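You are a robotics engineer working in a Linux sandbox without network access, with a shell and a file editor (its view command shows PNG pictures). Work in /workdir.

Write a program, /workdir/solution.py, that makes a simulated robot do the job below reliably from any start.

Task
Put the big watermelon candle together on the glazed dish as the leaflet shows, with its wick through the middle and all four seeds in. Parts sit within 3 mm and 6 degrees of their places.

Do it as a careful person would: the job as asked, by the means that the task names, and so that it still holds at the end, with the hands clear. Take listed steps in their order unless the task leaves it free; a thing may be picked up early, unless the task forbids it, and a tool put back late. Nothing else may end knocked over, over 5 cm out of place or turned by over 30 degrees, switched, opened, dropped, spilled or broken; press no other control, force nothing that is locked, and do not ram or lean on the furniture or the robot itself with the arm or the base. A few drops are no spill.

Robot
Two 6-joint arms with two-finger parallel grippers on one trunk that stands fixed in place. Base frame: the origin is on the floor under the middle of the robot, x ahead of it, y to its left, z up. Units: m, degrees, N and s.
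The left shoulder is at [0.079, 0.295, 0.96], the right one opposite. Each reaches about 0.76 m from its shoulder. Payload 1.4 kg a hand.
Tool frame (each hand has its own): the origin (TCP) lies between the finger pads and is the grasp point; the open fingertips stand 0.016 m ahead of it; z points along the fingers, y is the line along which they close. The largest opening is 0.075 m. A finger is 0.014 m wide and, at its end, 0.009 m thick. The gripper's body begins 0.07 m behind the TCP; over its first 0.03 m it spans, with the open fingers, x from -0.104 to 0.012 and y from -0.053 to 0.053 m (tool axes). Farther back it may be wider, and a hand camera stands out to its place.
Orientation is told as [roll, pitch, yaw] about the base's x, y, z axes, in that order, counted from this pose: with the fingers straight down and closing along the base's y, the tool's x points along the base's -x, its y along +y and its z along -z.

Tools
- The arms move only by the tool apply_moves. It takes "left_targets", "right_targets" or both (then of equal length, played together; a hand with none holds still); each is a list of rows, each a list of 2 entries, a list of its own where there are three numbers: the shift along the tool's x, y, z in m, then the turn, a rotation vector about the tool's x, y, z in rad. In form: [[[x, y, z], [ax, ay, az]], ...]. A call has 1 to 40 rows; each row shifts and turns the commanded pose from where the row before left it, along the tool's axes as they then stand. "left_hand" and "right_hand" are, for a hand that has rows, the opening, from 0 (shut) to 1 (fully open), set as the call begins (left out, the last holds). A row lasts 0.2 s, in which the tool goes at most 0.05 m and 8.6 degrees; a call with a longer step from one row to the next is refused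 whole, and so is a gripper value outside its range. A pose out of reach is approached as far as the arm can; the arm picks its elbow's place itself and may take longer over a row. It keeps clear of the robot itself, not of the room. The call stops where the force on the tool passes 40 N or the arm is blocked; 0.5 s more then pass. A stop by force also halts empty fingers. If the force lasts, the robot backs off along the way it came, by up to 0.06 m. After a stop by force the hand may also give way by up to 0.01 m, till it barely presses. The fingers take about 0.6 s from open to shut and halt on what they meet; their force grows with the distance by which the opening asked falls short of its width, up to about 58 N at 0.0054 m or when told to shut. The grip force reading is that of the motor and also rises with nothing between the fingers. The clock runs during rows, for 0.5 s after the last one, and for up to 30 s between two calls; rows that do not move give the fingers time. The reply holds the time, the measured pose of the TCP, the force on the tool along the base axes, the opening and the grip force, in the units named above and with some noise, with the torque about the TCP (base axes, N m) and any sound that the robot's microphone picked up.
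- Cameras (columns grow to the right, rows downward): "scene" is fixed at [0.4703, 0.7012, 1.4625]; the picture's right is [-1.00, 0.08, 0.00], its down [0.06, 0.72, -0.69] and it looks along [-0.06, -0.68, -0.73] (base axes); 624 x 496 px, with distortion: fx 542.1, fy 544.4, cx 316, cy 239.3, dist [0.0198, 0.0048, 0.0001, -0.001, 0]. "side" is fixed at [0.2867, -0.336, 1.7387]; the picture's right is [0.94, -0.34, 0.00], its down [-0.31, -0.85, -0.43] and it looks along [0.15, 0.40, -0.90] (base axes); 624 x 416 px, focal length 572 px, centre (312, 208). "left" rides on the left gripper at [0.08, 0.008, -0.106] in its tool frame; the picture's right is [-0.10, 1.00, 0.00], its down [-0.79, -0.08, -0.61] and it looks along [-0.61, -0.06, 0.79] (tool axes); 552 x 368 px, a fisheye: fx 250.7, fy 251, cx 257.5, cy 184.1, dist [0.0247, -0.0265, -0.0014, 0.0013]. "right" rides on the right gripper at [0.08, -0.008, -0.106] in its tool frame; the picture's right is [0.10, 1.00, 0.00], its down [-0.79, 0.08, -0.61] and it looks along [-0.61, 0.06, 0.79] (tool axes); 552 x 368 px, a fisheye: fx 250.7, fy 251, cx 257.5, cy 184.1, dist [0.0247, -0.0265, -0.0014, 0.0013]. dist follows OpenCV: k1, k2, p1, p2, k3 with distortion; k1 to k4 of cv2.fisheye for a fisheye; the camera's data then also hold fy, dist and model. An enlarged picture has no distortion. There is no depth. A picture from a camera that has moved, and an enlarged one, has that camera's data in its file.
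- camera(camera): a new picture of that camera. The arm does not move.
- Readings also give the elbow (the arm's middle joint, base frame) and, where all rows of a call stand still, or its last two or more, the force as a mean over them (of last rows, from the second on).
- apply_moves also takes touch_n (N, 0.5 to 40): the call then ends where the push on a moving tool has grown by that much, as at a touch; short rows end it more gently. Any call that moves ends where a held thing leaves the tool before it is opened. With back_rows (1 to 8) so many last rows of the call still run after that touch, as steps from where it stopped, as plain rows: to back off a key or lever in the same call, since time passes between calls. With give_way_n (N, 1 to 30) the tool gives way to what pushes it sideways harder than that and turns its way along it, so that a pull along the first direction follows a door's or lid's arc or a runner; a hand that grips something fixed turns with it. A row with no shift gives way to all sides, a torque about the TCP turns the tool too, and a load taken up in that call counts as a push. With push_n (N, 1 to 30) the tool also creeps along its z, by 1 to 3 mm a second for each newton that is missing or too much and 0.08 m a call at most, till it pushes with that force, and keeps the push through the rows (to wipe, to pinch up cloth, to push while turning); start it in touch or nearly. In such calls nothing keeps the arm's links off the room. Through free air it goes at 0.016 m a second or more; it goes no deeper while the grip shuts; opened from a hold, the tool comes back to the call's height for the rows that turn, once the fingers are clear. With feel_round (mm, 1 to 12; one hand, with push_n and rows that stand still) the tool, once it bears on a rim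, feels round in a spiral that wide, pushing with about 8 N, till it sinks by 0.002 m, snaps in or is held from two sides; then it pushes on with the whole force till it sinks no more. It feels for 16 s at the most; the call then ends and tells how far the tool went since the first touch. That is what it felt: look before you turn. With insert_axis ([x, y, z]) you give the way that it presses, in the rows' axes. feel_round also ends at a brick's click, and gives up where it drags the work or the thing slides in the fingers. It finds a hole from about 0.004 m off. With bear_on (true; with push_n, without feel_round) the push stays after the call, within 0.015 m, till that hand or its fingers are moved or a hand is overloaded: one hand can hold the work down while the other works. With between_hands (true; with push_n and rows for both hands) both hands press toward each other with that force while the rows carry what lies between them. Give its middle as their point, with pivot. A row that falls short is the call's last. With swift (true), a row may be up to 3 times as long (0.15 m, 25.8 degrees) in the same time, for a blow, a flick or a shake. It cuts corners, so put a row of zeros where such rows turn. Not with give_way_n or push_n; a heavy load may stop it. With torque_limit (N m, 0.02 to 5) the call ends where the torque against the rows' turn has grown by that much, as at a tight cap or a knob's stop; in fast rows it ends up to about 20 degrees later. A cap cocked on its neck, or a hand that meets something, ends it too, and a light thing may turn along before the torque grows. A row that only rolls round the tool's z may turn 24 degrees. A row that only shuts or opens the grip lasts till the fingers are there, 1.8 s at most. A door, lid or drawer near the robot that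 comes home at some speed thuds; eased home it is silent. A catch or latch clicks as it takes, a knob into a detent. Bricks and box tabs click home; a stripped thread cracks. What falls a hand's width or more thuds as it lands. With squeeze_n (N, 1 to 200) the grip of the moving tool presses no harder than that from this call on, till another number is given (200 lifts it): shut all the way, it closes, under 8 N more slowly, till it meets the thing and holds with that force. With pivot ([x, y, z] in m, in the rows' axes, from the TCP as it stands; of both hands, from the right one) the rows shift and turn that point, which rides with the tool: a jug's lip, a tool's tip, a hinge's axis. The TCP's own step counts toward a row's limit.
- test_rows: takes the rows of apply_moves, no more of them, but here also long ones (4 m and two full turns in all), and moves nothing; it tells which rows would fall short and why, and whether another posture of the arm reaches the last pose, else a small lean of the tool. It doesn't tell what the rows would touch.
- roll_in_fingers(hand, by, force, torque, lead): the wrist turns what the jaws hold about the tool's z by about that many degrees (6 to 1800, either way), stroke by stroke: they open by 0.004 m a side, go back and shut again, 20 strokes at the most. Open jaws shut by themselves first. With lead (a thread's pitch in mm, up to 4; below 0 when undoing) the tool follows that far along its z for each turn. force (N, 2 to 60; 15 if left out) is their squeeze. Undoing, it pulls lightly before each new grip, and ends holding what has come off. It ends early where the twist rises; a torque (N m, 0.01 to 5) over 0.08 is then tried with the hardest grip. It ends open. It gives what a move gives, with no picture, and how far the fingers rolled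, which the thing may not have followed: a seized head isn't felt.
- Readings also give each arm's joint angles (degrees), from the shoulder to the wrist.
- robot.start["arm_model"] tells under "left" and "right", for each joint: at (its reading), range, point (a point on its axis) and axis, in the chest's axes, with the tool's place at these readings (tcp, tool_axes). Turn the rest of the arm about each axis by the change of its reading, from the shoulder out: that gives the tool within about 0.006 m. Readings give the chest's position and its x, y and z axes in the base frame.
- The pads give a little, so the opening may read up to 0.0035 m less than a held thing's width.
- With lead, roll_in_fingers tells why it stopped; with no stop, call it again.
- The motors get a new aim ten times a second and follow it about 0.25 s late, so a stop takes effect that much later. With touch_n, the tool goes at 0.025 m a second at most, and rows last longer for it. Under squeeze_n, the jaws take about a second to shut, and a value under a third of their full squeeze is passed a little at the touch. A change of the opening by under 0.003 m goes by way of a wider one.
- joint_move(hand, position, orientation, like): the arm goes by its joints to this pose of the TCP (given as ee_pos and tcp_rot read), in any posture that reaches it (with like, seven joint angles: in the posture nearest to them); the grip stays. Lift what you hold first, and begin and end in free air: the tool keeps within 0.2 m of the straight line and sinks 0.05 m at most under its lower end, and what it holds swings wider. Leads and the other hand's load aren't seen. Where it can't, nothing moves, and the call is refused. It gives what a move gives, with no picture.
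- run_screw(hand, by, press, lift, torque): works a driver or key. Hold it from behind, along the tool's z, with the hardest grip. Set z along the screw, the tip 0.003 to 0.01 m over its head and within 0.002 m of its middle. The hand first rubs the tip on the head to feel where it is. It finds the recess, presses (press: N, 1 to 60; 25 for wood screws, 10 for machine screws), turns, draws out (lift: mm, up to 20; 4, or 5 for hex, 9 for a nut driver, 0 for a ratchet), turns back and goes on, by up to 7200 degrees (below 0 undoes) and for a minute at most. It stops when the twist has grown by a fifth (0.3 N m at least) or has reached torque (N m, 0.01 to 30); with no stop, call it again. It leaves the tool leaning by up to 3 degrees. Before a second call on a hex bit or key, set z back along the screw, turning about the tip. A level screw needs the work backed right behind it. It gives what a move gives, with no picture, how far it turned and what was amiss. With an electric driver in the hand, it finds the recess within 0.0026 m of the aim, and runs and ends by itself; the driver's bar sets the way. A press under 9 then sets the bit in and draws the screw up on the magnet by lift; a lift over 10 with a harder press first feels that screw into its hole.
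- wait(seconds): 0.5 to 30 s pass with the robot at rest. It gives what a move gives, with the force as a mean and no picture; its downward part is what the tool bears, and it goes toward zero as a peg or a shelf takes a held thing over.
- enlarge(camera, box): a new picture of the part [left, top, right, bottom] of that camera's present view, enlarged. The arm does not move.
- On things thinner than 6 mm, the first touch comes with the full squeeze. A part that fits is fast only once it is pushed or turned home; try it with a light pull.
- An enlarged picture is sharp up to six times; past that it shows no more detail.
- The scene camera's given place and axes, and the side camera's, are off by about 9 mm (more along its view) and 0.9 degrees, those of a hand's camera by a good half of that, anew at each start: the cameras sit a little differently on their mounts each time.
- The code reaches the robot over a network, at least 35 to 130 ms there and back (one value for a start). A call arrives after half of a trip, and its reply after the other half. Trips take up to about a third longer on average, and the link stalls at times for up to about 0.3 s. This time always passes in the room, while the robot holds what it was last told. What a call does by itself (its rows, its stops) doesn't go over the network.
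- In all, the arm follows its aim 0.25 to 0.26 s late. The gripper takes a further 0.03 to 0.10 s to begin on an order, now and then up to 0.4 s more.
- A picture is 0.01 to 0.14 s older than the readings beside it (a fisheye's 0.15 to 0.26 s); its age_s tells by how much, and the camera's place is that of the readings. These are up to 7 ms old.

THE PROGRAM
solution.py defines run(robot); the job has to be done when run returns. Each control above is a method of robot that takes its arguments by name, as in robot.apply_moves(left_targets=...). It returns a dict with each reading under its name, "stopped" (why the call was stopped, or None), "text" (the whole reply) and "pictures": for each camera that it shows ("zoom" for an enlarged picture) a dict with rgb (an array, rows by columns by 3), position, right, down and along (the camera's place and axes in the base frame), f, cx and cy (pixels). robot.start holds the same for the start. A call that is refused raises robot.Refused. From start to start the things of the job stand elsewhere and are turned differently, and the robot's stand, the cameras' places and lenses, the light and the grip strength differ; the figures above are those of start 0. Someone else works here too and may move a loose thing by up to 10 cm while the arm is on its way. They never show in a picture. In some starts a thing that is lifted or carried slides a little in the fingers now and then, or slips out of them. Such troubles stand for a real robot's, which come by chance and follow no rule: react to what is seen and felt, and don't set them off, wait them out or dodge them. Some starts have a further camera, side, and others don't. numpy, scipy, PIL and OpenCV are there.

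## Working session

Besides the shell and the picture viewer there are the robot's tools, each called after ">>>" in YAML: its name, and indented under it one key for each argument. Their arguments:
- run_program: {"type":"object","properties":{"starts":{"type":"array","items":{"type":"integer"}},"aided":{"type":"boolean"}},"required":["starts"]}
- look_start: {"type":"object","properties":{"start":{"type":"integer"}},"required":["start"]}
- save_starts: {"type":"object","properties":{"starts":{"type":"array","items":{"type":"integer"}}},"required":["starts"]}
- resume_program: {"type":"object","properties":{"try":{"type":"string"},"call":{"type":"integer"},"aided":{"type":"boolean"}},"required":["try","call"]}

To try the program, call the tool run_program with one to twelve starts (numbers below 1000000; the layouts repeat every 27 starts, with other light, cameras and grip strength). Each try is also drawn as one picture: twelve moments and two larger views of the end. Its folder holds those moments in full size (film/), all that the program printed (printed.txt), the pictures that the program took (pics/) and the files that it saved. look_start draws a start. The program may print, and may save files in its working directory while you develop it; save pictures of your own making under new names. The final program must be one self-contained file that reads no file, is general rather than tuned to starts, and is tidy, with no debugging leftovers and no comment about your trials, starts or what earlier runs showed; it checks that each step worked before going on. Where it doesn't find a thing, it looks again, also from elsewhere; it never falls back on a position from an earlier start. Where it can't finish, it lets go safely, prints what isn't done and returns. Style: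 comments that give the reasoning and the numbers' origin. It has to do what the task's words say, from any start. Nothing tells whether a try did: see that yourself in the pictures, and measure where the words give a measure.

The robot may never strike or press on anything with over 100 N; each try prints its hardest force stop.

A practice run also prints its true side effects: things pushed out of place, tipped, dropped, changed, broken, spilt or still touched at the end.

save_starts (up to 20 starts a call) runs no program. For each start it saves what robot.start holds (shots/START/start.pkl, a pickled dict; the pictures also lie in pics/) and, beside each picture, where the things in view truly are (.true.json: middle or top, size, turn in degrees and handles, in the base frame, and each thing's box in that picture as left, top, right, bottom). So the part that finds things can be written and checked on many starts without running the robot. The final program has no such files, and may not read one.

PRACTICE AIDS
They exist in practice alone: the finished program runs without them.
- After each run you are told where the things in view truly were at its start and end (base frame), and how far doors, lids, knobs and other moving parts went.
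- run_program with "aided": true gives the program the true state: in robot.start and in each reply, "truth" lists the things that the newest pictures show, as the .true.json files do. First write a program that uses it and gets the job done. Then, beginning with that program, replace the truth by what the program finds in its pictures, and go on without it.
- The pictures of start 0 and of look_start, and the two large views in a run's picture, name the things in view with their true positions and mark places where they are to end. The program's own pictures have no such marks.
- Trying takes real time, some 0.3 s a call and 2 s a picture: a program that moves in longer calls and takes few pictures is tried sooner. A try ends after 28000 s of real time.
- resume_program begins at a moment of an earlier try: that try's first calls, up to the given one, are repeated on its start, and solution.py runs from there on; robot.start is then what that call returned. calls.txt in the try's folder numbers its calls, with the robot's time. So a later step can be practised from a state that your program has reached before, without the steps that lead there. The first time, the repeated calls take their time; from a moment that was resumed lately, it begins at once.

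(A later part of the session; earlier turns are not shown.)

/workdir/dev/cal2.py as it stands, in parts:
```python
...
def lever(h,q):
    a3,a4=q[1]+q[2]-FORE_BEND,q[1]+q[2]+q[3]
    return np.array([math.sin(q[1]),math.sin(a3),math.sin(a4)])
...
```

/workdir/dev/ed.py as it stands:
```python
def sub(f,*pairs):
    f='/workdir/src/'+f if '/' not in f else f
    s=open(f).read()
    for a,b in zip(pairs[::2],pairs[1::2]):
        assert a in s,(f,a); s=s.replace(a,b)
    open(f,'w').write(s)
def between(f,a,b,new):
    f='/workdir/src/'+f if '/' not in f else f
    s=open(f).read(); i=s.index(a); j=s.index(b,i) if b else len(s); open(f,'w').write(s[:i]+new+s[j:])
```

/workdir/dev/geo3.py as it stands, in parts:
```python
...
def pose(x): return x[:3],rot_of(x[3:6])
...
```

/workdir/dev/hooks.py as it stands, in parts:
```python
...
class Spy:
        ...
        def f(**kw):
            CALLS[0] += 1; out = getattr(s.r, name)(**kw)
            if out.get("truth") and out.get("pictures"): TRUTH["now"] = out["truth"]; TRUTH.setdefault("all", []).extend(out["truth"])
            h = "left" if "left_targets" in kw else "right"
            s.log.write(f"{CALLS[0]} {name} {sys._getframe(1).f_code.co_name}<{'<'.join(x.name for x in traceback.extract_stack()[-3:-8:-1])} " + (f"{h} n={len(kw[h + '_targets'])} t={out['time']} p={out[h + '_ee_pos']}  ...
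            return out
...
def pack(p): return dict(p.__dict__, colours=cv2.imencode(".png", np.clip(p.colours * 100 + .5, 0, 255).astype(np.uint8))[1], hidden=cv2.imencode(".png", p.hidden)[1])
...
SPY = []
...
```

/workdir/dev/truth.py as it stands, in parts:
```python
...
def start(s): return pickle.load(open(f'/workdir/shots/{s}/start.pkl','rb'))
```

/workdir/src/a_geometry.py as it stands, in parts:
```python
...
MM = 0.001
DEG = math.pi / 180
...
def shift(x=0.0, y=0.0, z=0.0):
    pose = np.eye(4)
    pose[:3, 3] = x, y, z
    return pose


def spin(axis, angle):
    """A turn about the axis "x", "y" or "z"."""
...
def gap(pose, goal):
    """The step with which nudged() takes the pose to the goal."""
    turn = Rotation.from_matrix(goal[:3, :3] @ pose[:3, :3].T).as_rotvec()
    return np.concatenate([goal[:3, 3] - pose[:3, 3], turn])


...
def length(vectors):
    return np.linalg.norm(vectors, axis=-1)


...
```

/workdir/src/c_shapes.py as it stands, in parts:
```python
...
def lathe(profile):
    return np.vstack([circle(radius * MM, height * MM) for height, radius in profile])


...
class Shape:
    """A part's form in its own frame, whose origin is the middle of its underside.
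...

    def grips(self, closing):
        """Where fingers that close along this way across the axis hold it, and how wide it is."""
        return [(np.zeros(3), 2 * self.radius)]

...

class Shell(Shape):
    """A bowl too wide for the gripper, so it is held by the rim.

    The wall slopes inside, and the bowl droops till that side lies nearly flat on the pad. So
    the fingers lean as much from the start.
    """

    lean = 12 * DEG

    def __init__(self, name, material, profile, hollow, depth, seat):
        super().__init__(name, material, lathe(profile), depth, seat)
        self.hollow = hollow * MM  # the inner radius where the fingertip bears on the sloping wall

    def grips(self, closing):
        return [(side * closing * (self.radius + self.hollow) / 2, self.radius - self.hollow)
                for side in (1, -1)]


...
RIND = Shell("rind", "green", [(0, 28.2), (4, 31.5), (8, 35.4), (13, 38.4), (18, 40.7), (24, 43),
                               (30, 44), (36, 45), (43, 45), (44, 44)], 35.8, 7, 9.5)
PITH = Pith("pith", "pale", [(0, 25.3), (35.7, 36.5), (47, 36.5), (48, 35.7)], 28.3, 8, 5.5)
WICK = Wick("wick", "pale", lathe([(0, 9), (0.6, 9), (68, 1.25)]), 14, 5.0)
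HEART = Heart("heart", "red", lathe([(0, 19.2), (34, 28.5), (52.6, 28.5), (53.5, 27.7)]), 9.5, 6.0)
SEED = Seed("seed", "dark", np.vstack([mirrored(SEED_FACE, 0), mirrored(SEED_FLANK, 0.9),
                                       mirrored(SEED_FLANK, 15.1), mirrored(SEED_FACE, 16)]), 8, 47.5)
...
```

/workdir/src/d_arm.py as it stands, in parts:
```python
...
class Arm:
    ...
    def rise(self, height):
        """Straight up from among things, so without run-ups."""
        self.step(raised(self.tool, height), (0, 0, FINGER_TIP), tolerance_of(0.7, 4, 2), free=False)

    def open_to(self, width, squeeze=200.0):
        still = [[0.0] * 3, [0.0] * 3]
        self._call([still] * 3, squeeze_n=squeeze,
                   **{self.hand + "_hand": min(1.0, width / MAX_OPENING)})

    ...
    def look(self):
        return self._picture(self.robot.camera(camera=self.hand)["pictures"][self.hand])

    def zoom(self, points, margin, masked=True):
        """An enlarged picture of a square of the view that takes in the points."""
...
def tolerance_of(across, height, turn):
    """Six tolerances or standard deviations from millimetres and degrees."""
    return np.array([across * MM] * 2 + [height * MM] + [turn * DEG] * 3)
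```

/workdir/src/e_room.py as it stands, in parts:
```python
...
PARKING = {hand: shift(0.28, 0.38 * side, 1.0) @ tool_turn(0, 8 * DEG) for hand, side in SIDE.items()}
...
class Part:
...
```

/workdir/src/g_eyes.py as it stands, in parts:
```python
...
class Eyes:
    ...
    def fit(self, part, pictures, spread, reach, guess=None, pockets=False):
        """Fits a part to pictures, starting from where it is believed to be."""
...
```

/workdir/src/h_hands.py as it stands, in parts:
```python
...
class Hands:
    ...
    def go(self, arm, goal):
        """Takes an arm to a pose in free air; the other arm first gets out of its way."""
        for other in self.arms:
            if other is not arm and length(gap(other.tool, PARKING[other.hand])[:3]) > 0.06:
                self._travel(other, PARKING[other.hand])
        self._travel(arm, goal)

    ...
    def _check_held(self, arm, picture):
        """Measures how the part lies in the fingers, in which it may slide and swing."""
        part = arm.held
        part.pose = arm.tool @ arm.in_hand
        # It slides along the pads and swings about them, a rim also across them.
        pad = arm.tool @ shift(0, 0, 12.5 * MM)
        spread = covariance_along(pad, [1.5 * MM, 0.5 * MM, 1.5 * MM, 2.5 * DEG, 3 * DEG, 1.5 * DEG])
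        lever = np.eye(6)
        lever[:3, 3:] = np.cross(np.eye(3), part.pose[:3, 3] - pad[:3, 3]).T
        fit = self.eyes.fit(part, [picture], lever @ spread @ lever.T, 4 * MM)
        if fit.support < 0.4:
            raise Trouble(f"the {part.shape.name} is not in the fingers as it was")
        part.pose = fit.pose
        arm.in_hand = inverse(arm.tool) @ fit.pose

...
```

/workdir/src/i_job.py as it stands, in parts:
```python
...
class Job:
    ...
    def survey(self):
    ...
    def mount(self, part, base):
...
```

```bash
cd /workdir; cat dev/hooks.py dev/run_aided.py dev/lib.py dev/ed.py dev/cl.sh dev/m.py dev/build.sh dev/plan1.py; ls runs; ls runs/016_start1; cat runs/016_start1/printed.txt | tail -30
```

```text
# ---- development hooks ----
import pickle, time, sys, traceback
np.set_printoptions(precision=1, suppress=True, linewidth=200)
FITS = []; CALLS = [0]; TRUTH = {}
class Spy:
    def __init__(s, r): SPY.append(s); s.r = r; s.start = r.start; s.Refused = r.Refused; s.log = open("calls.log", "w")
    def __getattr__(s, name):
        def f(**kw):
            CALLS[0] += 1; out = getattr(s.r, name)(**kw)
            if out.get("truth") and out.get("pictures"): TRUTH["now"] = out["truth"]; TRUTH.setdefault("all", []).extend(out["truth"])
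            h = "left" if "left_targets" in kw else "right"
            s.log.write(f"{CALLS[0]} {name} {sys._getframe(1).f_code.co_name}<{'<'.join(x.name for x in traceback.extract_stack()[-3:-8:-1])} " + (f"{h} n={len(kw[h + '_targets'])} t={out['time']} p={out[h + '_ee_pos']} F={out[h + '_force']} w={out[h + '_gripper_width']} g={out[h + '_grip_force']} {out['stopped'] or ''} {out.get('sound') or out.get('sounds') or ''}" if name == "apply_moves" else "") + "\n"); s.log.flush()
            return out
        return f
def overlay(pic, items, text):
    im = np.clip(pic.colours[..., ::-1] * 125, 0, 255).astype(np.uint8).copy()
    im[(cv2.dilate(pic.hidden, np.ones((3, 3))) > 0) & (pic.hidden == 0)] = (0, 200, 200)
    for edges, pose, col in items:
        for e in edges(carry(inverse(pose), pic.eye)):
            if len(e.points):
                uv = pic.pixels(carry(pose, e.points))
                for u in uv[pic.sees(uv)]: im[max(0, int(u[1] - .5)):int(u[1] + 1.5), max(0, int(u[0] - .5)):int(u[0] + 1.5)] = col
    cv2.putText(im, text, (4, 16), 0, .5, (0, 0, 0), 3); cv2.putText(im, text, (4, 16), 0, .5, (255, 255, 255), 1); return im
_fit_init = Fit.__init__
FL = open("fits.log", "w")
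def _spy_fit(self, pictures, edges, guess, spread, reach):
    _fit_init(self, pictures, edges, guess, spread, reach)
    st = [x.name for x in traceback.extract_stack()[-2:-6:-1]]; fr = sys._getframe(1).f_locals; name = fr["shape"].name if "shape" in fr else ""
    FITS.append(1); tag = f"{CALLS[0]:04d}_{len(FITS):04d}_{name}_{st[1]}"
    FL.write(f"{tag} {st[2]} sup {self.support:.2f} n {self.seen} moved {gap(guess, self.pose) / tolerance_of(1, 1, 1)} at {self.pose[:3, 3] / MM}\n"); FL.flush()
    if name and not QUIET[0]:
        cv2.imwrite(f"fit_{tag}.jpg", overlay(pictures[-1], [(edges, guess, (255, 200, 0)), (edges, self.pose, (255, 0, 255))], f"{tag} {self.support:.2f}"))
        pickle.dump(dict(pics=[pack(p) for p in pictures], guess=guess, spread=spread, reach=reach, pose=self.pose, name=name, truth=TRUTH.get("now")), open(f"fit_{tag}.pkl", "wb"))
QUIET = [False]
def pack(p): return dict(p.__dict__, colours=cv2.imencode(".png", np.clip(p.colours * 100 + .5, 0, 255).astype(np.uint8))[1], hidden=cv2.imencode(".png", p.hidden)[1])
Fit.__init__ = _spy_fit
_land = Arm._land
LANDS = []
def _spy_land(self, commands, start, end, learning):
    q0, leads = self.q, self.leads.copy(); _land(self, commands, start, end, learning)
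    LANDS.append(dict(call=CALLS[0], hand=self.hand, q0=q0, start=start, end=end, q=self.q, leads=leads, learning=learning, held=self.held and self.held.shape.name))
    SPY[0].log.write("     turn " + " ".join(f"{a / DEG:5.1f}" for a in end - start) + " miss " + " ".join(f"{a / DEG:5.2f}" for a in self.q - end) + f" mm {gap(tool_at(self.hand, end), tool_at(self.hand, self.q))[:3] / MM}\n")
Arm._land = _spy_land
SPY = []
def guarded(f):
    def run(robot):
        try: f(robot)
        except Exception as e:
            print("EXC", repr(e), "at call", CALLS[0], "<".join(f"{x.name}:{x.lineno}" for x in traceback.extract_tb(e.__traceback__)[::-1][:6]))
        pickle.dump(LANDS, open("lands.pkl", "wb"))
    return run
@guarded
def run(robot):
    job = Job(Spy(robot)); room = job.room
    pictures = job.survey()
    pickle.dump(dict(pics=[pack(p) for p in pictures], board=room.board, truth=TRUTH["all"]), open("survey.pkl", "wb"))
    SH = {'rind': RIND, 'pith': PITH, 'heart': HEART, 'wick': WICK, 'seed': SEED}
    T = {(t["name"], tuple(t["centre"])): t for t in TRUTH["all"]}.values()
    d = room.dish.pose[:3, 3] - [t["centre"] for t in T if "dish" in t["name"]][0]; d[2] = 0; print("frame", d / MM)
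    for t in T:
        for k, sh in SH.items():
            if k in t["name"]: room.parts.append(Part(sh, shift(*t["centre"] + d) @ spin("z", t["yaw"] * DEG) @ shift(z=-sh.height / 2)))
    base = room.dish
    for sh in (RIND, PITH, WICK, HEART, SEED, SEED, SEED, SEED):
        part = [p for p in room.parts if p.shape is sh and p.base is None][0]; print(sh.name, CALLS[0])
        job.mount(part, base)
        arm = max(job.arms, key=lambda a: length(gap(a.tool, PARKING[a.hand])[:3])); arm.rise(.015); pic = arm.zoom(np.vstack([part.solid, base.solid]), 3 * MM)
        job.eyes.fit(part, [pic], tolerance_of(2, 2, 3), 4 * MM)
        print("  ", [(t["centre"], t["yaw"], t["tilt"]) for t in TRUTH["now"] if sh.name in t["name"] and length(t["centre"] + d - part.middle) < .03], (part.middle - d) / MM)
        if sh in (RIND, PITH, HEART): base = part
    for arm in job.arms: job.hands.go(arm, PARKING[arm.hand])
import glob,pickle,sys
for f in sorted(glob.glob('/workdir/src/[a-y]_*.py')): exec(compile(open(f).read(),f,'exec'))
from plot import grid,panel
from truth import truth
np.set_printoptions(precision=2,suppress=True,linewidth=200)
U6=np.array([MM]*3+[DEG]*3)
def show(pic,items=(),k=1.0,text='',gain=110,mask=True):
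    im=np.clip(pic.colours[...,::-1]*gain,0,255).astype(np.uint8).copy()
    if mask: im[(cv2.dilate(pic.hidden,np.ones((3,3)))>0)&(pic.hidden==0)]=(0,255,255)
    im=cv2.resize(im,None,fx=k,fy=k,interpolation=cv2.INTER_CUBIC if k>1 else cv2.INTER_AREA)
    for edges,pose in items:
        for e in edges(carry(inverse(pose),pic.eye)):
            uv=pic.pixels(carry(pose,e.points))
            if len(uv):
                for u in uv[pic.sees(uv)]*k: im[max(0,int(u[1]-.5)):int(u[1]+1.5),max(0,int(u[0]-.5)):int(u[0]+1.5)]=(255,0,255)
    cv2.putText(im,text,(4,14),0,.45,(255,255,255),1); return im
def sub(f,*pairs):
    f='/workdir/src/'+f if '/' not in f else f
    s=open(f).read()
    for a,b in zip(pairs[::2],pairs[1::2]):
        assert a in s,(f,a); s=s.replace(a,b)
    open(f,'w').write(s)
def between(f,a,b,new):
    f='/workdir/src/'+f if '/' not in f else f
    s=open(f).read(); i=s.index(a); j=s.index(b,i) if b else len(s); open(f,'w').write(s[:i]+new+s[j:])
# cl.sh from to : short call log
awk -v a=$1 -v b=$2 '/^[0-9]/{n=$1} n>=a && n<=b' calls.log | sed -E 's/apply_moves _call<(_command<_land<_spy_land<)?//; s/<(mount|run|<module>)[^ ]*//; s/ t=[0-9.]+//; s/, /,/g; s/ +/ /g' | cut -c1-${3:-130}
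import sys,glob,cv2
from plot import grid
cols=int(sys.argv[1]); k=float(sys.argv[2]); fs=[f for a in sys.argv[3:] for f in sorted(glob.glob(a))]
grid([cv2.resize(cv2.imread(f),None,fx=k,fy=k,interpolation=cv2.INTER_AREA) for f in fs],cols,'/tmp/m.png')
#!/bin/sh
# build.sh [dev run file]: solution.py from the modules, with the hooks if a run file is given
cd /workdir
if [ -n "$1" ]; then cat src/[a-y]_*.py dev/hooks.py dev/$1 > solution.py; else cat src/*.py > solution.py; fi
python3 -m py_compile solution.py && wc -l solution.py
from lib import *
import time
SH={'rind':RIND,'pith':PITH,'heart':HEART,'wick':WICK,'seed':SEED}
class FA:
    def __init__(s,h): s.hand=h; s.calibration=Calibration(h,np.eye(4)); s.held=None
def room_of(s):
    T=truth(s); D=[t for t in T if 'dish' in t['name']]; D=D[0]['centre'] if D else (0.385,0.08)
    room=Room(np.array([D[0]+.05,D[1],BOARD_TOP]))
    for t in T:
        k=[k for k in SH if k in t['name']]
        if k:
            sh=SH[k[0]]; R=spin('z',t['yaw']*DEG)
            if t['tilt']>5: print('tilted',t)
            room.parts.append(Part(sh,shift(*t['centre'])@R@spin('y',t['tilt']*DEG*(t['tilt']>5))@shift(z=-sh.height/2)))
    return room
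def desc(T): return f"({math.degrees(bearing(T[:3,1])-math.pi/2+2*math.pi*(bearing(T[:3,1])<-math.pi/2)):.0f},{math.degrees(math.asin(-T[2,0])):.0f})"
if __name__=='__main__':
  for s in map(int,sys.argv[1:]):
    room=room_of(s); arms=[FA('left'),FA('right')]; base=room.dish; t0=time.time(); out=[]; used=[]
    for sh in (RIND,PITH,WICK,HEART,SEED,SEED,SEED,SEED):
        part=[p for p in room.parts if p.shape is sh and p.base is None][0]
        seat=base.pose@shift(z=sh.seat); seat=shift(*seat[:3,3])
        if sh is SEED: G=[base.pose@spin('z',k*math.pi/2)@shift(HEART.POCKET_RADIUS,0,sh.seat)@spin('z',math.pi) for k in range(4)]; goals=lambda pose:[(g,0) for g in G if all(length(g[:3,3]-u)>.005 for u in used)]
        else: goals=lambda pose:[(seat@spin('z',bearing(pose[:,0])+h),0) for h in HEADINGS]
        txt=sh.name+':'
        for k in range(4):
            try: hold,end,fin=Planner(room,arms,part).transfer(goals,{RIND:.02,PITH:.047,WICK:.051,HEART:.075,SEED:.012}[sh])
            except Trouble as e: txt+=' FAIL'; end=goals(part.pose)[0][0]; part.pose=end; break
            txt+=f' {hold.arm.hand[0]}{desc(part.pose@hold.grip)}>{desc(end@hold.grip)}'; part.pose=end
            if fin: break
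        part.base=base; used.append(end[:3,3]); out.append(txt)
        if sh in(RIND,PITH,HEART): base=part
    print(s,f'{time.time()-t0:.0f}s',' | '.join(out))
003_start0
004_start0
005_start0
005_start1
005_start2
006_start14
006_start7
007_start17
007_start20
007_start4
008_start19
009_start17
009_start4
010_start17
010_start4
011_start0
011_start11
011_start14
011_start16
011_start22
011_start23
011_start24
011_start3
011_start8
011_start9
012_start1
012_start4
013_start1
014_start1
015_start1
016_start1
calls.log
calls.txt
film
film.png
fit_0056_0041_rind__refit.jpg
fit_0056_0041_rind__refit.pkl
fit_0058_0042_rind__refit.jpg
fit_0058_0042_rind__refit.pkl
fit_0061_0043_rind__check_held.jpg
fit_0061_0043_rind__check_held.pkl
fit_0066_0044_rind__check_held.jpg
fit_0066_0044_rind__check_held.pkl
fit_0066_0045_dish__refit.jpg
fit_0066_0045_dish__refit.pkl
fit_0071_0046_rind__check_held.jpg
fit_0071_0046_rind__check_held.pkl
fit_0071_0047_dish__refit.jpg
fit_0071_0047_dish__refit.pkl
fit_0078_0048_rind_run.jpg
fit_0078_0048_rind_run.pkl
fit_0084_0050_pith__refit.jpg
fit_0084_0050_pith__refit.pkl
fit_0087_0051_pith__refit.jpg
fit_0087_0051_pith__refit.pkl
fits.log
lands.pkl
pics
printed.txt
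solution.py
survey.pkl
left 9 [ 0.3  0.2  0.6 -0.  -1.7  1.7 -3.2 -0.8 -7.1]
right 9 [ 0.5  0.1  1.  -0.  -1.2  0.7 -0.5 -1.6 -5.8]
frame [-3.6 -4.   0. ]
rind 49
  down [-0.3  0.5  0.1  0.7  0.6 -0.3]
  down [ 0.1  0.3 -0.4  0.6  0.7  0.1]
   [([0.386, 0.08, 0.771], 48.0, 0)] [386.1  81.7 771.3]
pith 78
EXC Trouble('the left arm was stopped: stopped in row 11 (left hand): the held thing left the tool; the commanded pose is now the measured one') at call 89 _take:740<_call:730<_command:757<_land:767<_spy_land:1626<step:836
```

```bash
cd /workdir/runs/016_start1; sh ../../dev/cl.sh 54 90 200; cat fits.log | tail -12; cat calls.txt | tail -8; python3 ../../dev/m.py 2 1 fit_0087*.jpg fit_0061*.jpg 2>&1 | tail -1; cd /workdir/dev; python3 m.py 2 1 '../runs/016_start1/fit_0087*.jpg' '../runs/016_start1/fit_0061*.jpg' '../runs/016_start1/fit_0058*.jpg' '../runs/016_start1/fit_0084*.jpg'
```

```text
54 glide<_travel left n=7 p=[0.4998,0.3744,0.8089] F=[0.2,-0.2,0.3] w=0.0254 g=0.0 
 turn -0.0 1.2 1.8 -2.7 -0.1 0.1 miss 0.05 -0.44 0.56 -0.48 0.03 0.01 mm [0.2 0.6 0.9]
55 camera look<take 
56 enlarge zoom<take 
57 step<settle left n=18 p=[0.4988,0.3734,0.7903] F=[0.8,-0.2,-0.5] w=0.0254 g=0.1 
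 turn 0.0 0.0 4.4 -5.3 0.7 2.0 miss 0.03 -0.06 -0.04 0.04 -0.30 -0.25 mm [ 0.3 -0.3 0.7]
58 enlarge zoom<take 
59 open_to<take left n=3 p=[0.4987,0.3739,0.7902] F=[1.3,-0.1,0.3] w=0.0075 g=39.1 
60 step<rise left n=13 p=[0.4942,0.3723,0.8016] F=[3.2,1.7,-2.1] w=0.0075 g=38.5 
 turn 0.0 -2.5 0.0 1.9 0.0 0.2 miss -0.05 1.25 -0.11 0.30 -0.02 -0.04 mm [-3.8 -1.3 -8.6]
61 enlarge zoom<take 
62 glide<_travel left n=8 p=[0.4923,0.3722,0.8255] F=[-0.1,-0.3,-2.4] w=0.0075 g=39.1 
 turn 0.0 -2.0 -3.4 5.3 -0.0 -0.0 miss 0.06 0.63 0.40 -0.28 0.02 0.07 mm [-2.3 -0.1 -6.2]
63 glide<_travel left n=17 p=[0.3741,0.1217,0.8295] F=[1.5,-0.3,-0.9] w=0.0075 g=38.9 
 turn -35.6 -26.1 43.7 -25.0 1.8 33.2 miss 0.13 0.35 0.03 0.21 0.35 0.01 mm [-0.9 2.3 -2.5]
64 glide<_travel left n=7 p=[0.3738,0.1212,0.8167] F=[0.6,-0.3,-1.3] w=0.0075 g=38.4 
 turn -0.1 1.2 1.2 -3.0 -0.3 0.0 miss 0.12 0.04 0.24 0.08 0.28 0.33 mm [-1.1 1.9 -1.3]
65 step<settle left n=12 p=[0.3756,0.1205,0.8166] F=[-1.2,0.9,-0.8] w=0.0075 g=38.7 
 turn 0.0 0.0 0.0 -0.7 -0.7 -0.7 miss -0.00 0.06 -0.08 0.10 0.58 0.07 mm [ 0.6 1.4 -0.5]
66 enlarge zoom<put 
67 step<settle left n=12 p=[0.3761,0.1217,0.8165] F=[0.4,-0.5,-1.4] w=0.0075 g=39.6 
 turn 0.0 0.7 0.0 0.0 -0.7 -0.7 miss 0.10 0.20 0.06 -0.07 0.39 0.06 mm [ 0.3 1.8 -1.7]
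68 step<settle left n=12 p=[0.376,0.1213,0.8166] F=[-1.3,0.7,-1.2] w=0.0075 g=38.8 
 turn 0.0 0.0 0.0 0.0 -0.7 0.7 miss 0.04 0.03 -0.03 0.05 0.30 -0.20 mm [ 0.3 1.2 -0.4]
69 step<settle left n=12 p=[0.376,0.1209,0.8169] F=[-2.0,0.5,-1.2] w=0.0075 g=39.3 
 turn 0.0 0.0 0.0 0.0 -0.7 0.0 miss 0.10 0.03 -0.04 0.02 0.01 -0.06 mm [ 0.4 0.6 -0. ]
70 step<settle left n=13 p=[0.3756,0.1201,0.8083] F=[2.2,-1.1,-2.0] w=0.0075 g=38.6 
 turn 0.0 1.1 0.0 -0.9 -0.7 -0.7 miss -0.10 0.28 0.04 -0.12 0.01 -0.09 mm [-0.8 -0.3 -1.8]
71 enlarge zoom<put 
72 step<settle left n=12 p=[0.3771,0.1207,0.8108] F=[-0.3,0.4,-0.2] w=0.0075 g=38.9 
 turn 0.0 0.7 0.0 0.0 0.7 -0.7 miss -0.05 -0.11 -0.04 0.04 0.09 -0.03 mm [ 0.3 -0.2 0.7]
73 step<put left n=12 p=[0.377,0.1214,0.8007] F=[-2.9,0.7,-0.2] w=0.0075 g=38.8 
 turn 0.0 1.9 0.0 -1.3 0.0 0.0 miss 0.07 -0.30 0.07 0.21 0.06 0.03 mm [-0.1 0.7 1.5]
74 step<put left n=9 p=[0.3771,0.1211,0.8002] F=[-1.7,0.2,0.6] w=0.0075 g=38.6 
 turn 0.0 0.7 0.0 -0.5 0.0 0.4 miss 0.01 -0.57 0.03 0.40 0.00 0.07 mm [-0.2 0.1 3.4]
75 open_to<let_go<put left n=3 p=[0.3773,0.1206,0.8003] F=[-1.6,0.5,0.3] w=0.0167 g=0.1 
76 step<rise left n=14 p=[0.3753,0.1215,0.8187] F=[0.3,-0.2,-0.3] w=0.0167 g=0.1 
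 turn 0.0 -3.1 0.0 2.0 0.0 0.0 miss 0.04 -0.02 0.06 0.35 -0.06 -0.04 mm [-1.6 0.8 -0.1]
77 step<rise left n=13 p=[0.373,0.123,0.8319] F=[1.6,-1.0,0.0] w=0.0167 g=0.1 
 turn 0.0 -2.5 0.0 1.4 0.0 0.0 miss 0.07 0.31 -0.08 0.58 0.03 0.02 mm [-2.2 1.4 -1.5]
78 enlarge zoom 
79 joint_move take_aim<take 
80 open_to<take left n=3 p=[0.3728,0.1227,0.8321] F=[-0.5,0.0,-0.3] w=0.0244 g=0.1 
81 glide<_travel left n=13 p=[0.3892,0.2612,0.8286] F=[0.0,-0.3,0.0] w=0.0244 g=0.0 
 turn 20.5 3.0 -3.5 8.4 -2.3 -35.0 miss -0.12 -0.02 -0.25 0.18 -0.09 0.40 mm [ 0.8 -1.3 1.1]
82 glide<_travel left n=7 p=[0.3892,0.2621,0.8127] F=[0.8,0.2,-0.1] w=0.0244 g=0.2 
 turn 0.1 1.7 1.6 -3.1 0.1 -0.4 miss -0.01 0.12 -0.26 0.13 -0.09 0.08 mm [ 0.9 -0.4 0.3]
83 camera look<take 
84 enlarge zoom<take 
85 step<settle left n=18 p=[0.3916,0.2615,0.8131] F=[-0.4,-0.7,-0.1] w=0.0244 g=0.0 
 turn -0.7 1.4 -2.2 1.9 0.7 -3.9 miss -0.02 0.00 -0.15 0.18 -0.16 0.27 mm [ 0.2 -0.8 0.7]
86 step<settle left n=17 p=[0.3933,0.2609,0.7928] F=[0.5,-0.3,0.2] w=0.0244 g=0.1 
 turn 0.0 3.4 0.0 -2.4 0.7 -0.7 miss -0.02 -0.10 0.00 -0.20 -0.39 0.09 mm [ 1. -1.4 0.6]
87 enlarge zoom<take 
88 open_to<take left n=3 p=[0.3932,0.2612,0.7929] F=[-0.5,0.1,0.7] w=0.0059 g=26.4 
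89 step<rise left n=14 p=[0.3914,0.2614,0.8104] F=[-0.3,0.4,-0.7] w=0.0 g=32.1 stopped in row 11 (left hand): the held thing left the tool; the commanded pose is now the measured one 
0055_0040__take_bearings take sup 0.96 n 76 moved [-0.   0.9  0.4 -0.  -0.   0. ] at [414.9 381.  909.8]
0056_0041_rind__refit take sup 0.92 n 93 moved [ 0.1 -0.2  0.5 -0.1  0.   2. ] at [508.5 328.8 739.5]
0058_0042_rind__refit take sup 0.85 n 92 moved [ 0.1 -0.2  0.  -0.1 -0.1  0.3] at [508.5 328.6 739.5]
0061_0043_rind__check_held take sup 0.91 n 80 moved [ 0.1 -0.   0.2 -0.  -0.1  1. ] at [503.9 327.2 750.9]
0066_0044_rind__check_held put sup 0.94 n 79 moved [-0.   0.1 -0.1  0.2 -0.   0.5] at [382.1  77.8 765.3]
0066_0045_dish__refit put sup 1.00 n 54 moved [ 0.8  1.   0.6  0.  -0.1  0.5] at [382.2  77.  739.6]
0071_0046_rind__check_held put sup 0.91 n 79 moved [-0.1  0.  -0.   0.1  0.1  1.1] at [381.4  77.2 757.2]
0071_0047_dish__refit put sup 1.00 n 53 moved [ 0.4  0.7  0.2 -0.   0.   0.8] at [382.5  77.7 739.8]
0078_0048_rind_run run sup 0.89 n 91 moved [ 1.3 -0.5 -0.2 -0.1 -0.2  0.9] at [383.8  77.2 749.1]
0083_0049__take_bearings take sup 0.91 n 230 moved [-0.4 -1.1  0.   0.1  0.   0. ] at [309.2 287.5 913.3]
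0084_0050_pith__refit take sup 0.92 n 204 moved [ 0.5  0.2 -0.3  0.3  0.2 -4.4] at [385.9 224.2 738.7]
0087_0051_pith__refit take sup 0.91 n 195 moved [-0.3 -0.4  0.3 -0.   0.1 -0.6] at [385.6 223.8 738.9]
82 193.9 s apply_moves
83 194.0 s camera
84 194.3 s enlarge
85 198.7 s apply_moves
86 202.7 s apply_moves
87 202.9 s enlarge
88 205.2 s apply_moves
89 207.9 s apply_moves
```

View /tmp/m.png

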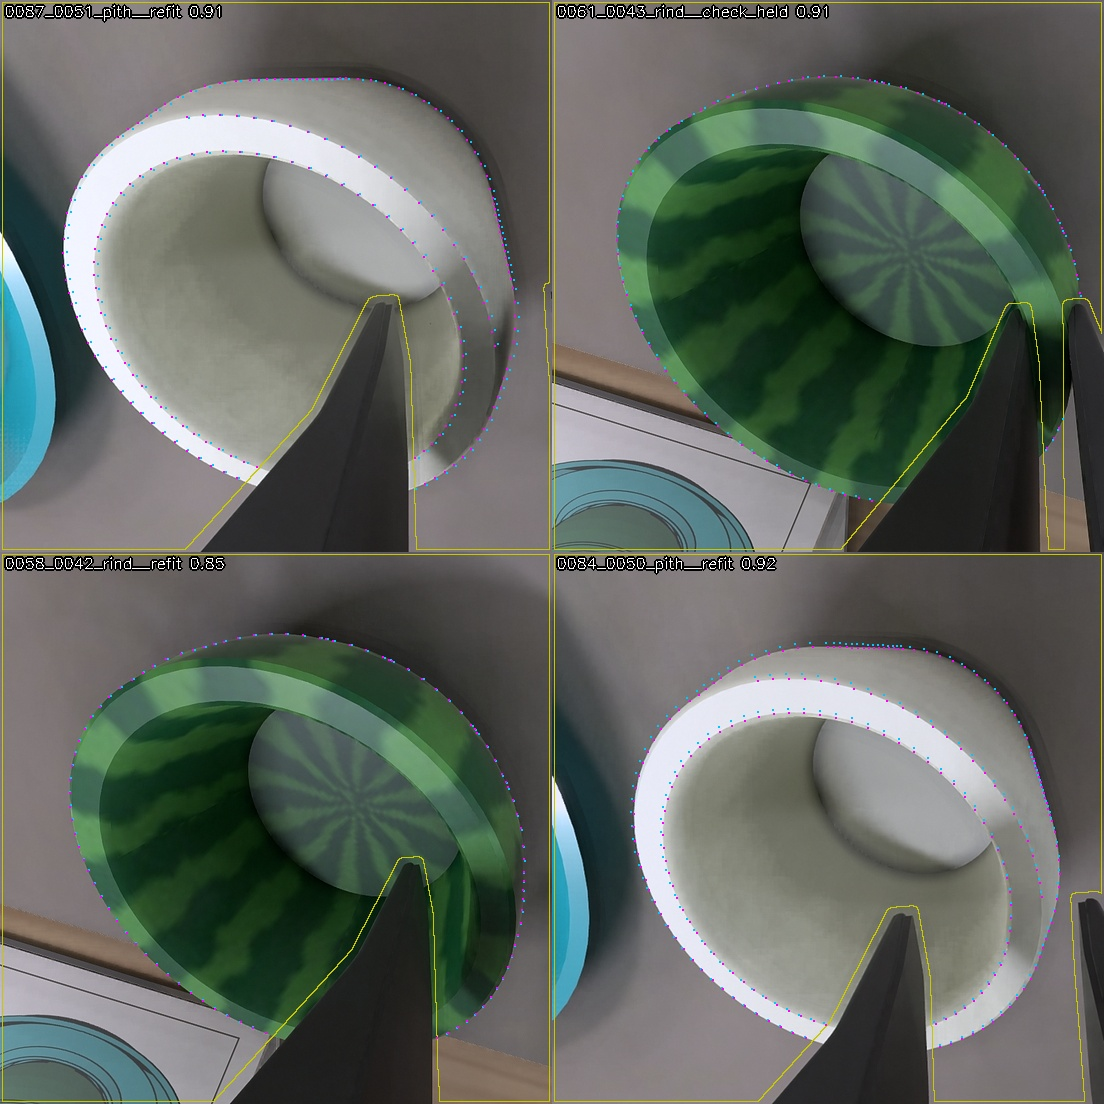

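```bash
cd /workdir; cat >> dev/hooks.py <<'EOF'
import io
class _P(pickle.Pickler):
    def persistent_id(s, o):
        if isinstance(o, Spy): return "robot"
        if isinstance(o, (Shape, type)):
            for k, v in globals().items():
                if v is o and k[0] != "_" and (isinstance(o, Shape) or o.__module__ == Shape.__module__): return k
class _U(pickle.Unpickler):
    def persistent_load(s, k): return SPY[0] if k == "robot" else globals()[k]
def checkpoint(job, tag=""):
    with open(f"ck_{CALLS[0]:04d}{tag}.pkl", "wb") as f: _P(f).dump((job, CALLS[0], TRUTH.get("now")))
def restore(path):
    job, CALLS[0], TRUTH["now"] = _U(open(path, "rb")).load(); return job
EOF
cat > dev/run_aided.py <<'EOF'
RESUME = None
SH = {'rind': RIND, 'pith': PITH, 'heart': HEART, 'wick': WICK, 'seed': SEED}
def from_truth(t, d):
    sh = [s for k, s in SH.items() if k in t["name"]]
    return sh and Part(sh[0], shift(*t["centre"] + d) @ spin("z", t["yaw"] * DEG) @ shift(z=-sh[0].height / 2))
@guarded
def run(robot):
    robot = Spy(robot)
    if RESUME: job = restore(RESUME); room = job.room
    else:
        job = Job(robot); room = job.room
        pictures = job.survey()
        pickle.dump(dict(pics=[pack(p) for p in pictures], board=room.board, truth=TRUTH["all"]), open("survey.pkl", "wb"))
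        T = {(t["name"], tuple(t["centre"])): t for t in TRUTH["all"]}.values()
        d = room.dish.pose[:3, 3] - [t["centre"] for t in T if "dish" in t["name"]][0]; d[2] = 0; job.d = d
        room.parts += [p for p in (from_truth(t, d) for t in T) if p]
    base = room.dish; d = job.d
    for sh in (RIND, PITH, WICK, HEART, SEED, SEED, SEED, SEED):
        left = [p for p in room.parts if p.shape is sh and p.base is None]
        if not left:
            if sh in (RIND, PITH, HEART): base = [p for p in room.parts if p.shape is sh][0]
            continue
        part = left[0]; print(sh.name, CALLS[0]); checkpoint(job)
        for k in range(3):
            try: job.mount(part, base); break
            except Trouble as e:
                print("  T", CALLS[0], str(e)[-110:])
                arm = max(job.arms, key=lambda a: length(gap(a.tool, PARKING[a.hand])[:3]))
                if arm.held and arm.opening > 0.0008: raise
                arm.held = None; arm.open_to(arm.opening + .012); arm.rise(.03); arm.look()
                t = min((t for t in TRUTH["now"] if sh.name in t["name"]), key=lambda t: length(t["centre"] + d - part.middle)); print("  ", t["centre"], t["tilt"])
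                if t["tilt"] > 10: raise
                part.pose = from_truth(t, d).pose
        else: return
        arm = max(job.arms, key=lambda a: length(gap(a.tool, PARKING[a.hand])[:3])); arm.rise(.015); pic = arm.zoom(np.vstack([part.solid, base.solid]), 3 * MM)
        job.eyes.fit(part, [pic], tolerance_of(2, 2, 3), 4 * MM)
        print("  ", [(t["centre"], t["yaw"], t["tilt"]) for t in TRUTH["now"] if sh.name in t["name"] and length(t["centre"] + d - part.middle) < .015], (part.middle - d) / MM)
        if sh in (RIND, PITH, HEART): base = part
    for arm in job.arms: job.hands.go(arm, PARKING[arm.hand])
EOF
dev/build.sh run_aided.py
```

```text
1689 solution.py
```

>>> run_program:
  starts: [1,3]
  aided: true

```text
start 1: the program ran to its end; ended at 234 s after 103 calls; force stops 0; side effects: melon pith is still touched; picture: runs/017_start1/film.png
truly, at the start (base frame, m): wax rind shell middle [0.512, 0.333, 0.761], turned 52.0 degrees; wax pith shell middle [0.389, 0.228, 0.763], turned 1.0 degrees; short wick middle [0.447, -0.022, 0.773], turned 68.0 degrees; wax melon heart middle [0.533, 0.001, 0.766], turned 59.0 degrees; wax seed middle [0.47, -0.087, 0.747], turned -99.0 degrees; wax seed middle [0.512, -0.116, 0.747], turned 144.0 degrees; wax seed middle [0.346, -0.166, 0.747], turned 10.0 degrees; wax seed middle [0.307, -0.213, 0.747], turned -77.0 degrees; glazed candle dish middle [0.385, 0.08, 0.749], turned -90.0 degrees; melon board middle [0.435, 0.08, 0.737], turned -90.0 degrees
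truly, at the end (base frame, m): wax rind shell middle [0.387, 0.079, 0.771], turned 48.0 degrees; wax pith shell middle [0.36, 0.308, 0.788], turned 3.0 degrees; short wick middle [0.447, -0.022, 0.773], turned 68.0 degrees; wax melon heart middle [0.533, 0.001, 0.766], turned 59.0 degrees; wax seed middle [0.47, -0.087, 0.747], turned -99.0 degrees; wax seed middle [0.512, -0.116, 0.747], turned 144.0 degrees; wax seed middle [0.346, -0.166, 0.747], turned 10.0 degrees; wax seed middle [0.307, -0.213, 0.747], turned -77.0 degrees; glazed candle dish middle [0.385, 0.08, 0.749], turned -90.0 degrees; melon board middle [0.435, 0.08, 0.737], turned -90.0 degrees; melon leaflet middle [0.707, 0.096, 0.863], turned -91.0 degrees
left 9 [ 0.3  0.3  0.6  0.  -1.7  1.8 -3.5 -0.4 -7. ]
right 9 [ 0.5  0.1  1.   0.1 -1.2  0.8 -0.9 -1.  -6.2]
rind 49
  down [ 1.4 -0.7  0.5  0.6  0.2 -0.4]
  down [ 1.  -0.6 -0.6  0.6  0.4 -0.1]
   [([0.387, 0.079, 0.771], 48.0, 0)] [386.3  81.2 771.4]
pith 82
  T 88 the pith is not where it was seen
   [0.36, 0.312, 0.763] 0
  T 103 the pith is not in the fingers as it was
EXC Trouble('the pith is not in the fingers as it was') at call 103 _check_held:1451<take:1438<mount:1579<run:1675<run:1633

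start 3: the program ran to its end; ended at 201 s after 89 calls; force stops 0; side effects: melon pith is still touched; picture: runs/017_start3/film.png
truly, at the start (base frame, m): wax rind shell middle [0.537, 0.178, 0.761], turned -68.0 degrees; wax pith shell middle [0.325, 0.366, 0.763], turned 58.0 degrees; short wick middle [0.538, 0.264, 0.773], turned 89.0 degrees; wax melon heart middle [0.526, -0.097, 0.766], turned 51.0 degrees; wax seed middle [0.551, 0.019, 0.747], turned -163.0 degrees; wax seed middle [0.285, -0.022, 0.747], turned 118.0 degrees; wax seed middle [0.359, -0.202, 0.747], turned 20.0 degrees; wax seed middle [0.376, -0.262, 0.747], turned 167.0 degrees; glazed candle dish middle [0.385, 0.08, 0.749], turned -90.0 degrees; melon board middle [0.435, 0.08, 0.737], turned -90.0 degrees; melon leaflet middle [0.72, 0.08, 0.863], turned -90.0 degrees
truly, at the end (base frame, m): wax rind shell middle [0.386, 0.08, 0.771], turned -70.0 degrees; wax pith shell middle [0.327, 0.363, 0.788], turned 57.0 degrees; short wick middle [0.538, 0.264, 0.773], turned 89.0 degrees; wax melon heart middle [0.526, -0.097, 0.766], turned 51.0 degrees; wax seed middle [0.551, 0.019, 0.747], turned -163.0 degrees; wax seed middle [0.285, -0.022, 0.747], turned 118.0 degrees; wax seed middle [0.359, -0.202, 0.747], turned 20.0 degrees; wax seed middle [0.376, -0.262, 0.747], turned 167.0 degrees; glazed candle dish middle [0.385, 0.08, 0.749], turned -90.0 degrees; melon board middle [0.435, 0.08, 0.737], turned -90.0 degrees
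left 9 [-0.3  0.1  0.4 -2.8  0.8 -1.6 -6.1  3.6 -7.2]
right 9 [ 0.8  0.3  0.6  2.4 -2.7 -1.7 16.7  8.2 -7.6]
rind 49
  down [-0.3 -0.4 -0.2  0.4  1.2 -0.8]
  down [ 1.1 -1.1 -0.2  0.2  1.4  0.5]
   [([0.386, 0.08, 0.771], -70.0, 0)] [385.   80.8 770.5]
pith 77
  T 89 the pith is not in the fingers as it was
EXC Trouble('the pith is not in the fingers as it was') at call 89 _check_held:1451<take:1438<mount:1579<run:1675<run:1633
```

```bash
cd /workdir/dev; (cd ../runs/017_start1; sh ../../dev/cl.sh 99 104 200; tail -4 fits.log); (cd ../runs/017_start3; sh ../../dev/cl.sh 85 104 200; tail -3 fits.log);  python3 m.py 2 1 '../runs/017_start1/fit_010*.jpg' '../runs/017_start3/fit_008[6-9]*.jpg'
```

```text
99 step<settle left n=17 p=[0.3619,0.346,0.7933] F=[0.7,-0.2,-0.5] w=0.0242 g=0.1 
 turn 0.0 3.7 0.0 -2.6 -0.7 -0.7 miss -0.10 -0.11 -0.01 0.21 0.08 0.20 mm [-0.5 -0.6 0.8]
100 enlarge zoom<take 
101 open_to<take left n=3 p=[0.3618,0.3464,0.7933] F=[-1.0,-0.5,0.7] w=0.0061 g=45.3 
102 step<rise left n=14 p=[0.3609,0.3462,0.812] F=[-0.3,-0.1,-1.3] w=0.0061 g=45.3 
 turn 0.0 -3.5 0.0 2.5 0.0 0.0 miss -0.02 0.23 0.00 -0.10 0.03 0.01 mm [-0.2 -0.1 -1.3]
103 enlarge zoom<take 
0096_0051__take_bearings take sup 0.89 n 249 moved [ 0.3 -0.1  0.7 -0.  -0.  -0.1] at [279.4 372.5 913.4]
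0097_0052_pith__refit take sup 0.94 n 203 moved [ 0.4 -0.6 -0.3 -0.   0.3 -5. ] at [356.5 307.5 738.7]
0100_0053_pith__refit take sup 0.94 n 194 moved [-0.4 -0.1  0.3  0.1  0.2 -0.6] at [356.2 307.4 739. ]
0103_0054_pith__check_held take sup 0.39 n 168 moved [ 1.1 -6.5  2.1 -7.3  0.5  0.3] at [357.9 300.2 759.9]
85 step<settle left n=15 p=[0.3221,0.3956,0.7967] F=[-1.5,-0.7,-0.5] w=0.0239 g=0.0 
 turn 0.0 2.3 1.7 -4.3 0.0 0.0 miss 0.01 -0.13 0.12 0.06 0.05 -0.11 mm [-0.7 -0. 0.4]
86 enlarge zoom<take 
87 open_to<take left n=3 p=[0.3224,0.3955,0.7967] F=[0.1,1.1,0.0] w=0.0057 g=45.5 
88 step<rise left n=14 p=[0.3234,0.3957,0.8152] F=[0.7,0.4,-0.5] w=0.0064 g=27.6 
 turn 0.0 -3.6 0.0 2.6 0.0 0.3 miss -0.02 0.17 -0.06 -0.41 -0.03 -0.18 mm [ 1.6 0.7 -1.1]
89 enlarge zoom<take 
0083_0050_pith__refit take sup 0.73 n 204 moved [ 0.7 -0.1 -0.7  0.2  0.4  4.6] at [331.5 371.9 738.3]
0086_0051_pith__refit take sup 0.86 n 194 moved [ 0.3  0.   0.2 -0.1 -0.1 -0.2] at [331.7 371.9 738.5]
0089_0052_pith__check_held take sup 0.36 n 171 moved [ 1.7 -5.9  2.  -6.9 -0.8  0.4] at [336.1 366.9 758.9]
```

View /tmp/m.png

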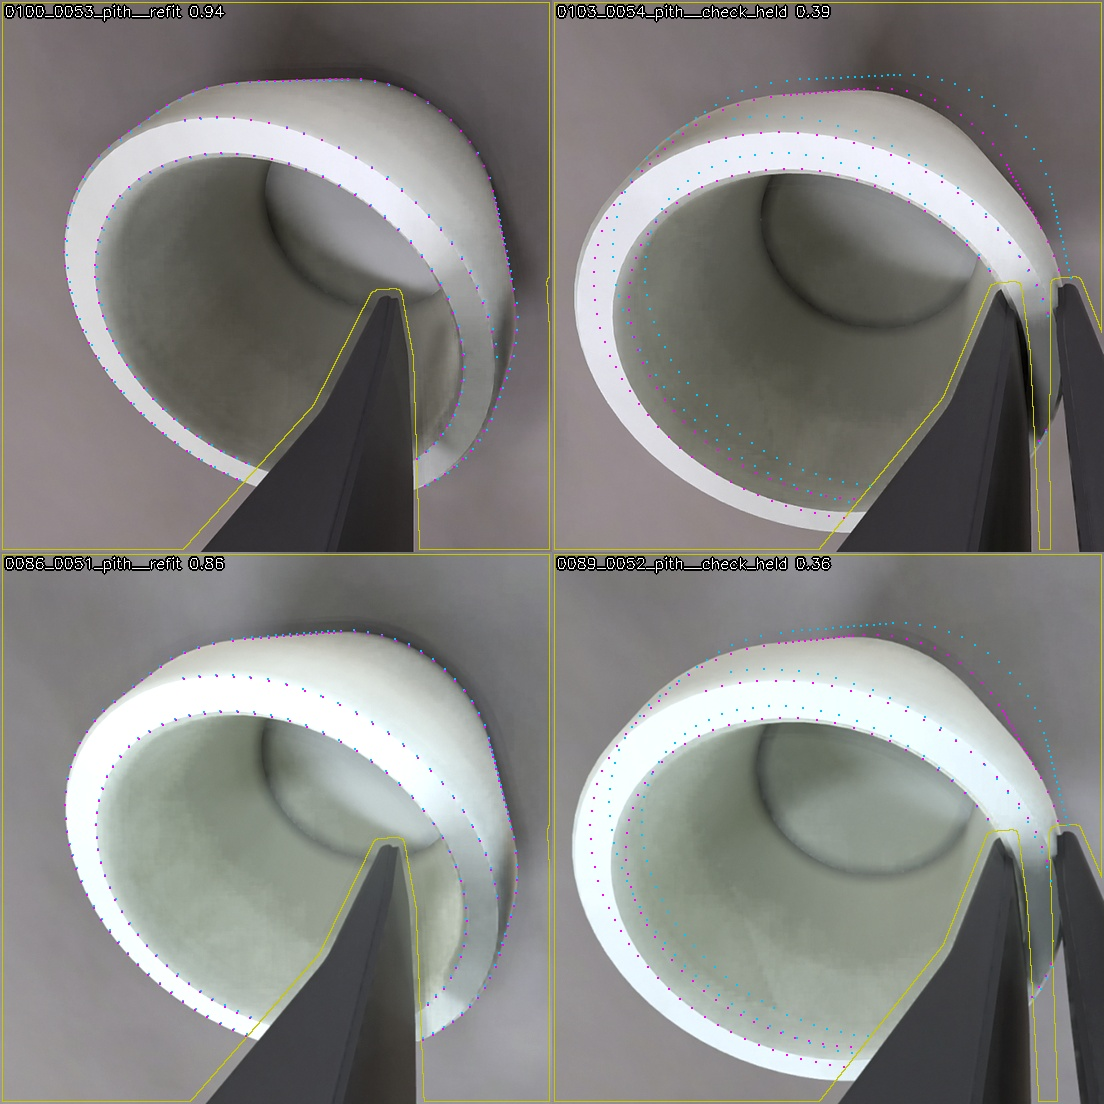

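```bash
cd /workdir/dev; python3 - <<'EOF'
from ed import *
between('c_shapes.py','class Shell(Shape):','    def grips(self, closing):\n        return [(side','''class Shell(Shape):
    """A bowl too wide for the gripper, so it is held by the rim.

    Where the wall slopes inside, the bowl droops till that side lies nearly flat on the pad. So
    the fingers lean as much from the start.
    """

    def __init__(self, name, material, profile, hollow, lean, depth, seat):
        super().__init__(name, material, lathe(profile), depth, seat)
        self.hollow = hollow * MM  # the inner radius where the fingertip bears on the wall
        self.lean = lean * DEG

''')
sub('c_shapes.py','35.8, 7, 9.5)','35.8, 12, 7, 9.5)','28.3, 8, 5.5)','30.4, 0, 8, 5.5)')
sub('h_hands.py','''        fit = self.eyes.fit(part, [picture], lever @ spread @ lever.T, 4 * MM)
        if fit.support < 0.4:''','''        spread = lever @ spread @ lever.T
        fit = self.eyes.fit(part, [picture], spread, 4 * MM)
        if fit.support < 0.7:  # it may have slid much farther than it usually does
            fit = max(fit, self.eyes.fit(part, [picture], 16 * spread, 10 * MM), key=lambda f: f.support)
        if fit.support < 0.4:''')
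sub('/workdir/dev/run_aided.py','RESUME = None','RESUME = "/workdir/runs/017_start3/ck_0077.pkl"')
EOF
cd ..; dev/build.sh run_aided.py; ls runs/017_start3/ck*
```

```text
1691 solution.py
runs/017_start3/ck_0049.pkl
runs/017_start3/ck_0077.pkl
```

>>> resume_program:
  try: "017_start3"
  call: 77
  aided: true

```text
start 3: the program ran to its end; ended at 543 s after 110 calls; force stops 0; side effects: none; picture: runs/018_start3/film.png
truly, at the start (base frame, m): wax rind shell middle [0.537, 0.178, 0.761], turned -68.0 degrees; wax pith shell middle [0.325, 0.366, 0.763], turned 58.0 degrees; short wick middle [0.538, 0.264, 0.773], turned 89.0 degrees; wax melon heart middle [0.526, -0.097, 0.766], turned 51.0 degrees; wax seed middle [0.551, 0.019, 0.747], turned -163.0 degrees; wax seed middle [0.285, -0.022, 0.747], turned 118.0 degrees; wax seed middle [0.359, -0.202, 0.747], turned 20.0 degrees; wax seed middle [0.376, -0.262, 0.747], turned 167.0 degrees; glazed candle dish middle [0.385, 0.08, 0.749], turned -90.0 degrees; melon board middle [0.435, 0.08, 0.737], turned -90.0 degrees; melon leaflet middle [0.72, 0.08, 0.863], turned -90.0 degrees
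truly, at the end (base frame, m): wax rind shell middle [0.387, 0.079, 0.771], turned -69.0 degrees; wax pith shell middle [0.388, 0.078, 0.78], turned 63.0 degrees; short wick middle [0.39, 0.079, 0.796], turned -148.0 degrees; wax melon heart middle [0.539, -0.09, 0.766], turned 34.0 degrees; wax seed middle [0.551, 0.019, 0.747], turned -163.0 degrees; wax seed middle [0.285, -0.022, 0.747], turned 118.0 degrees; wax seed middle [0.359, -0.202, 0.747], turned 20.0 degrees; wax seed middle [0.376, -0.262, 0.747], turned 167.0 degrees; melon board middle [0.435, 0.08, 0.737], turned -90.0 degrees; melon leaflet middle [0.72, 0.08, 0.863], turned -90.0 degrees; glazed candle dish middle [0.385, 0.08, 0.749], turned -90.0 degrees
pith 77
  down [ 0.6 -0.7  1.5  0.4 -0.   0.2]
  down [ 0.8 -0.6  1.2  0.4 -0.1 -0.3]
   [([0.388, 0.078, 0.78], 63.0, 0)] [387.4  79.4 778.1]
wick 103
  down [ 0.5 -1.7 -1.6 -0.7  0.7  0.2]
  down [-0.4 -1.6 -4.5 -0.3  0.9  0.1]
solution.py:393: RuntimeWarning: Mean of empty slice.
  middle = carry(guess, edges(carry(inverse(guess), pictures[0].eye))[0].points.mean(0))
  ret = um.true_divide(
   [([0.39, 0.079, 0.796], -148.0, 0)] [387.1  77.3 793.6]
heart 134
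  T 166 the fingers shut to 0.1 mm on the heart
   [0.539, -0.09, 0.766] 0
  T 175 the right arm does not reach
   [0.539, -0.09, 0.766] 0
  T 184 the right arm does not reach
   [0.539, -0.09, 0.766] 0
```

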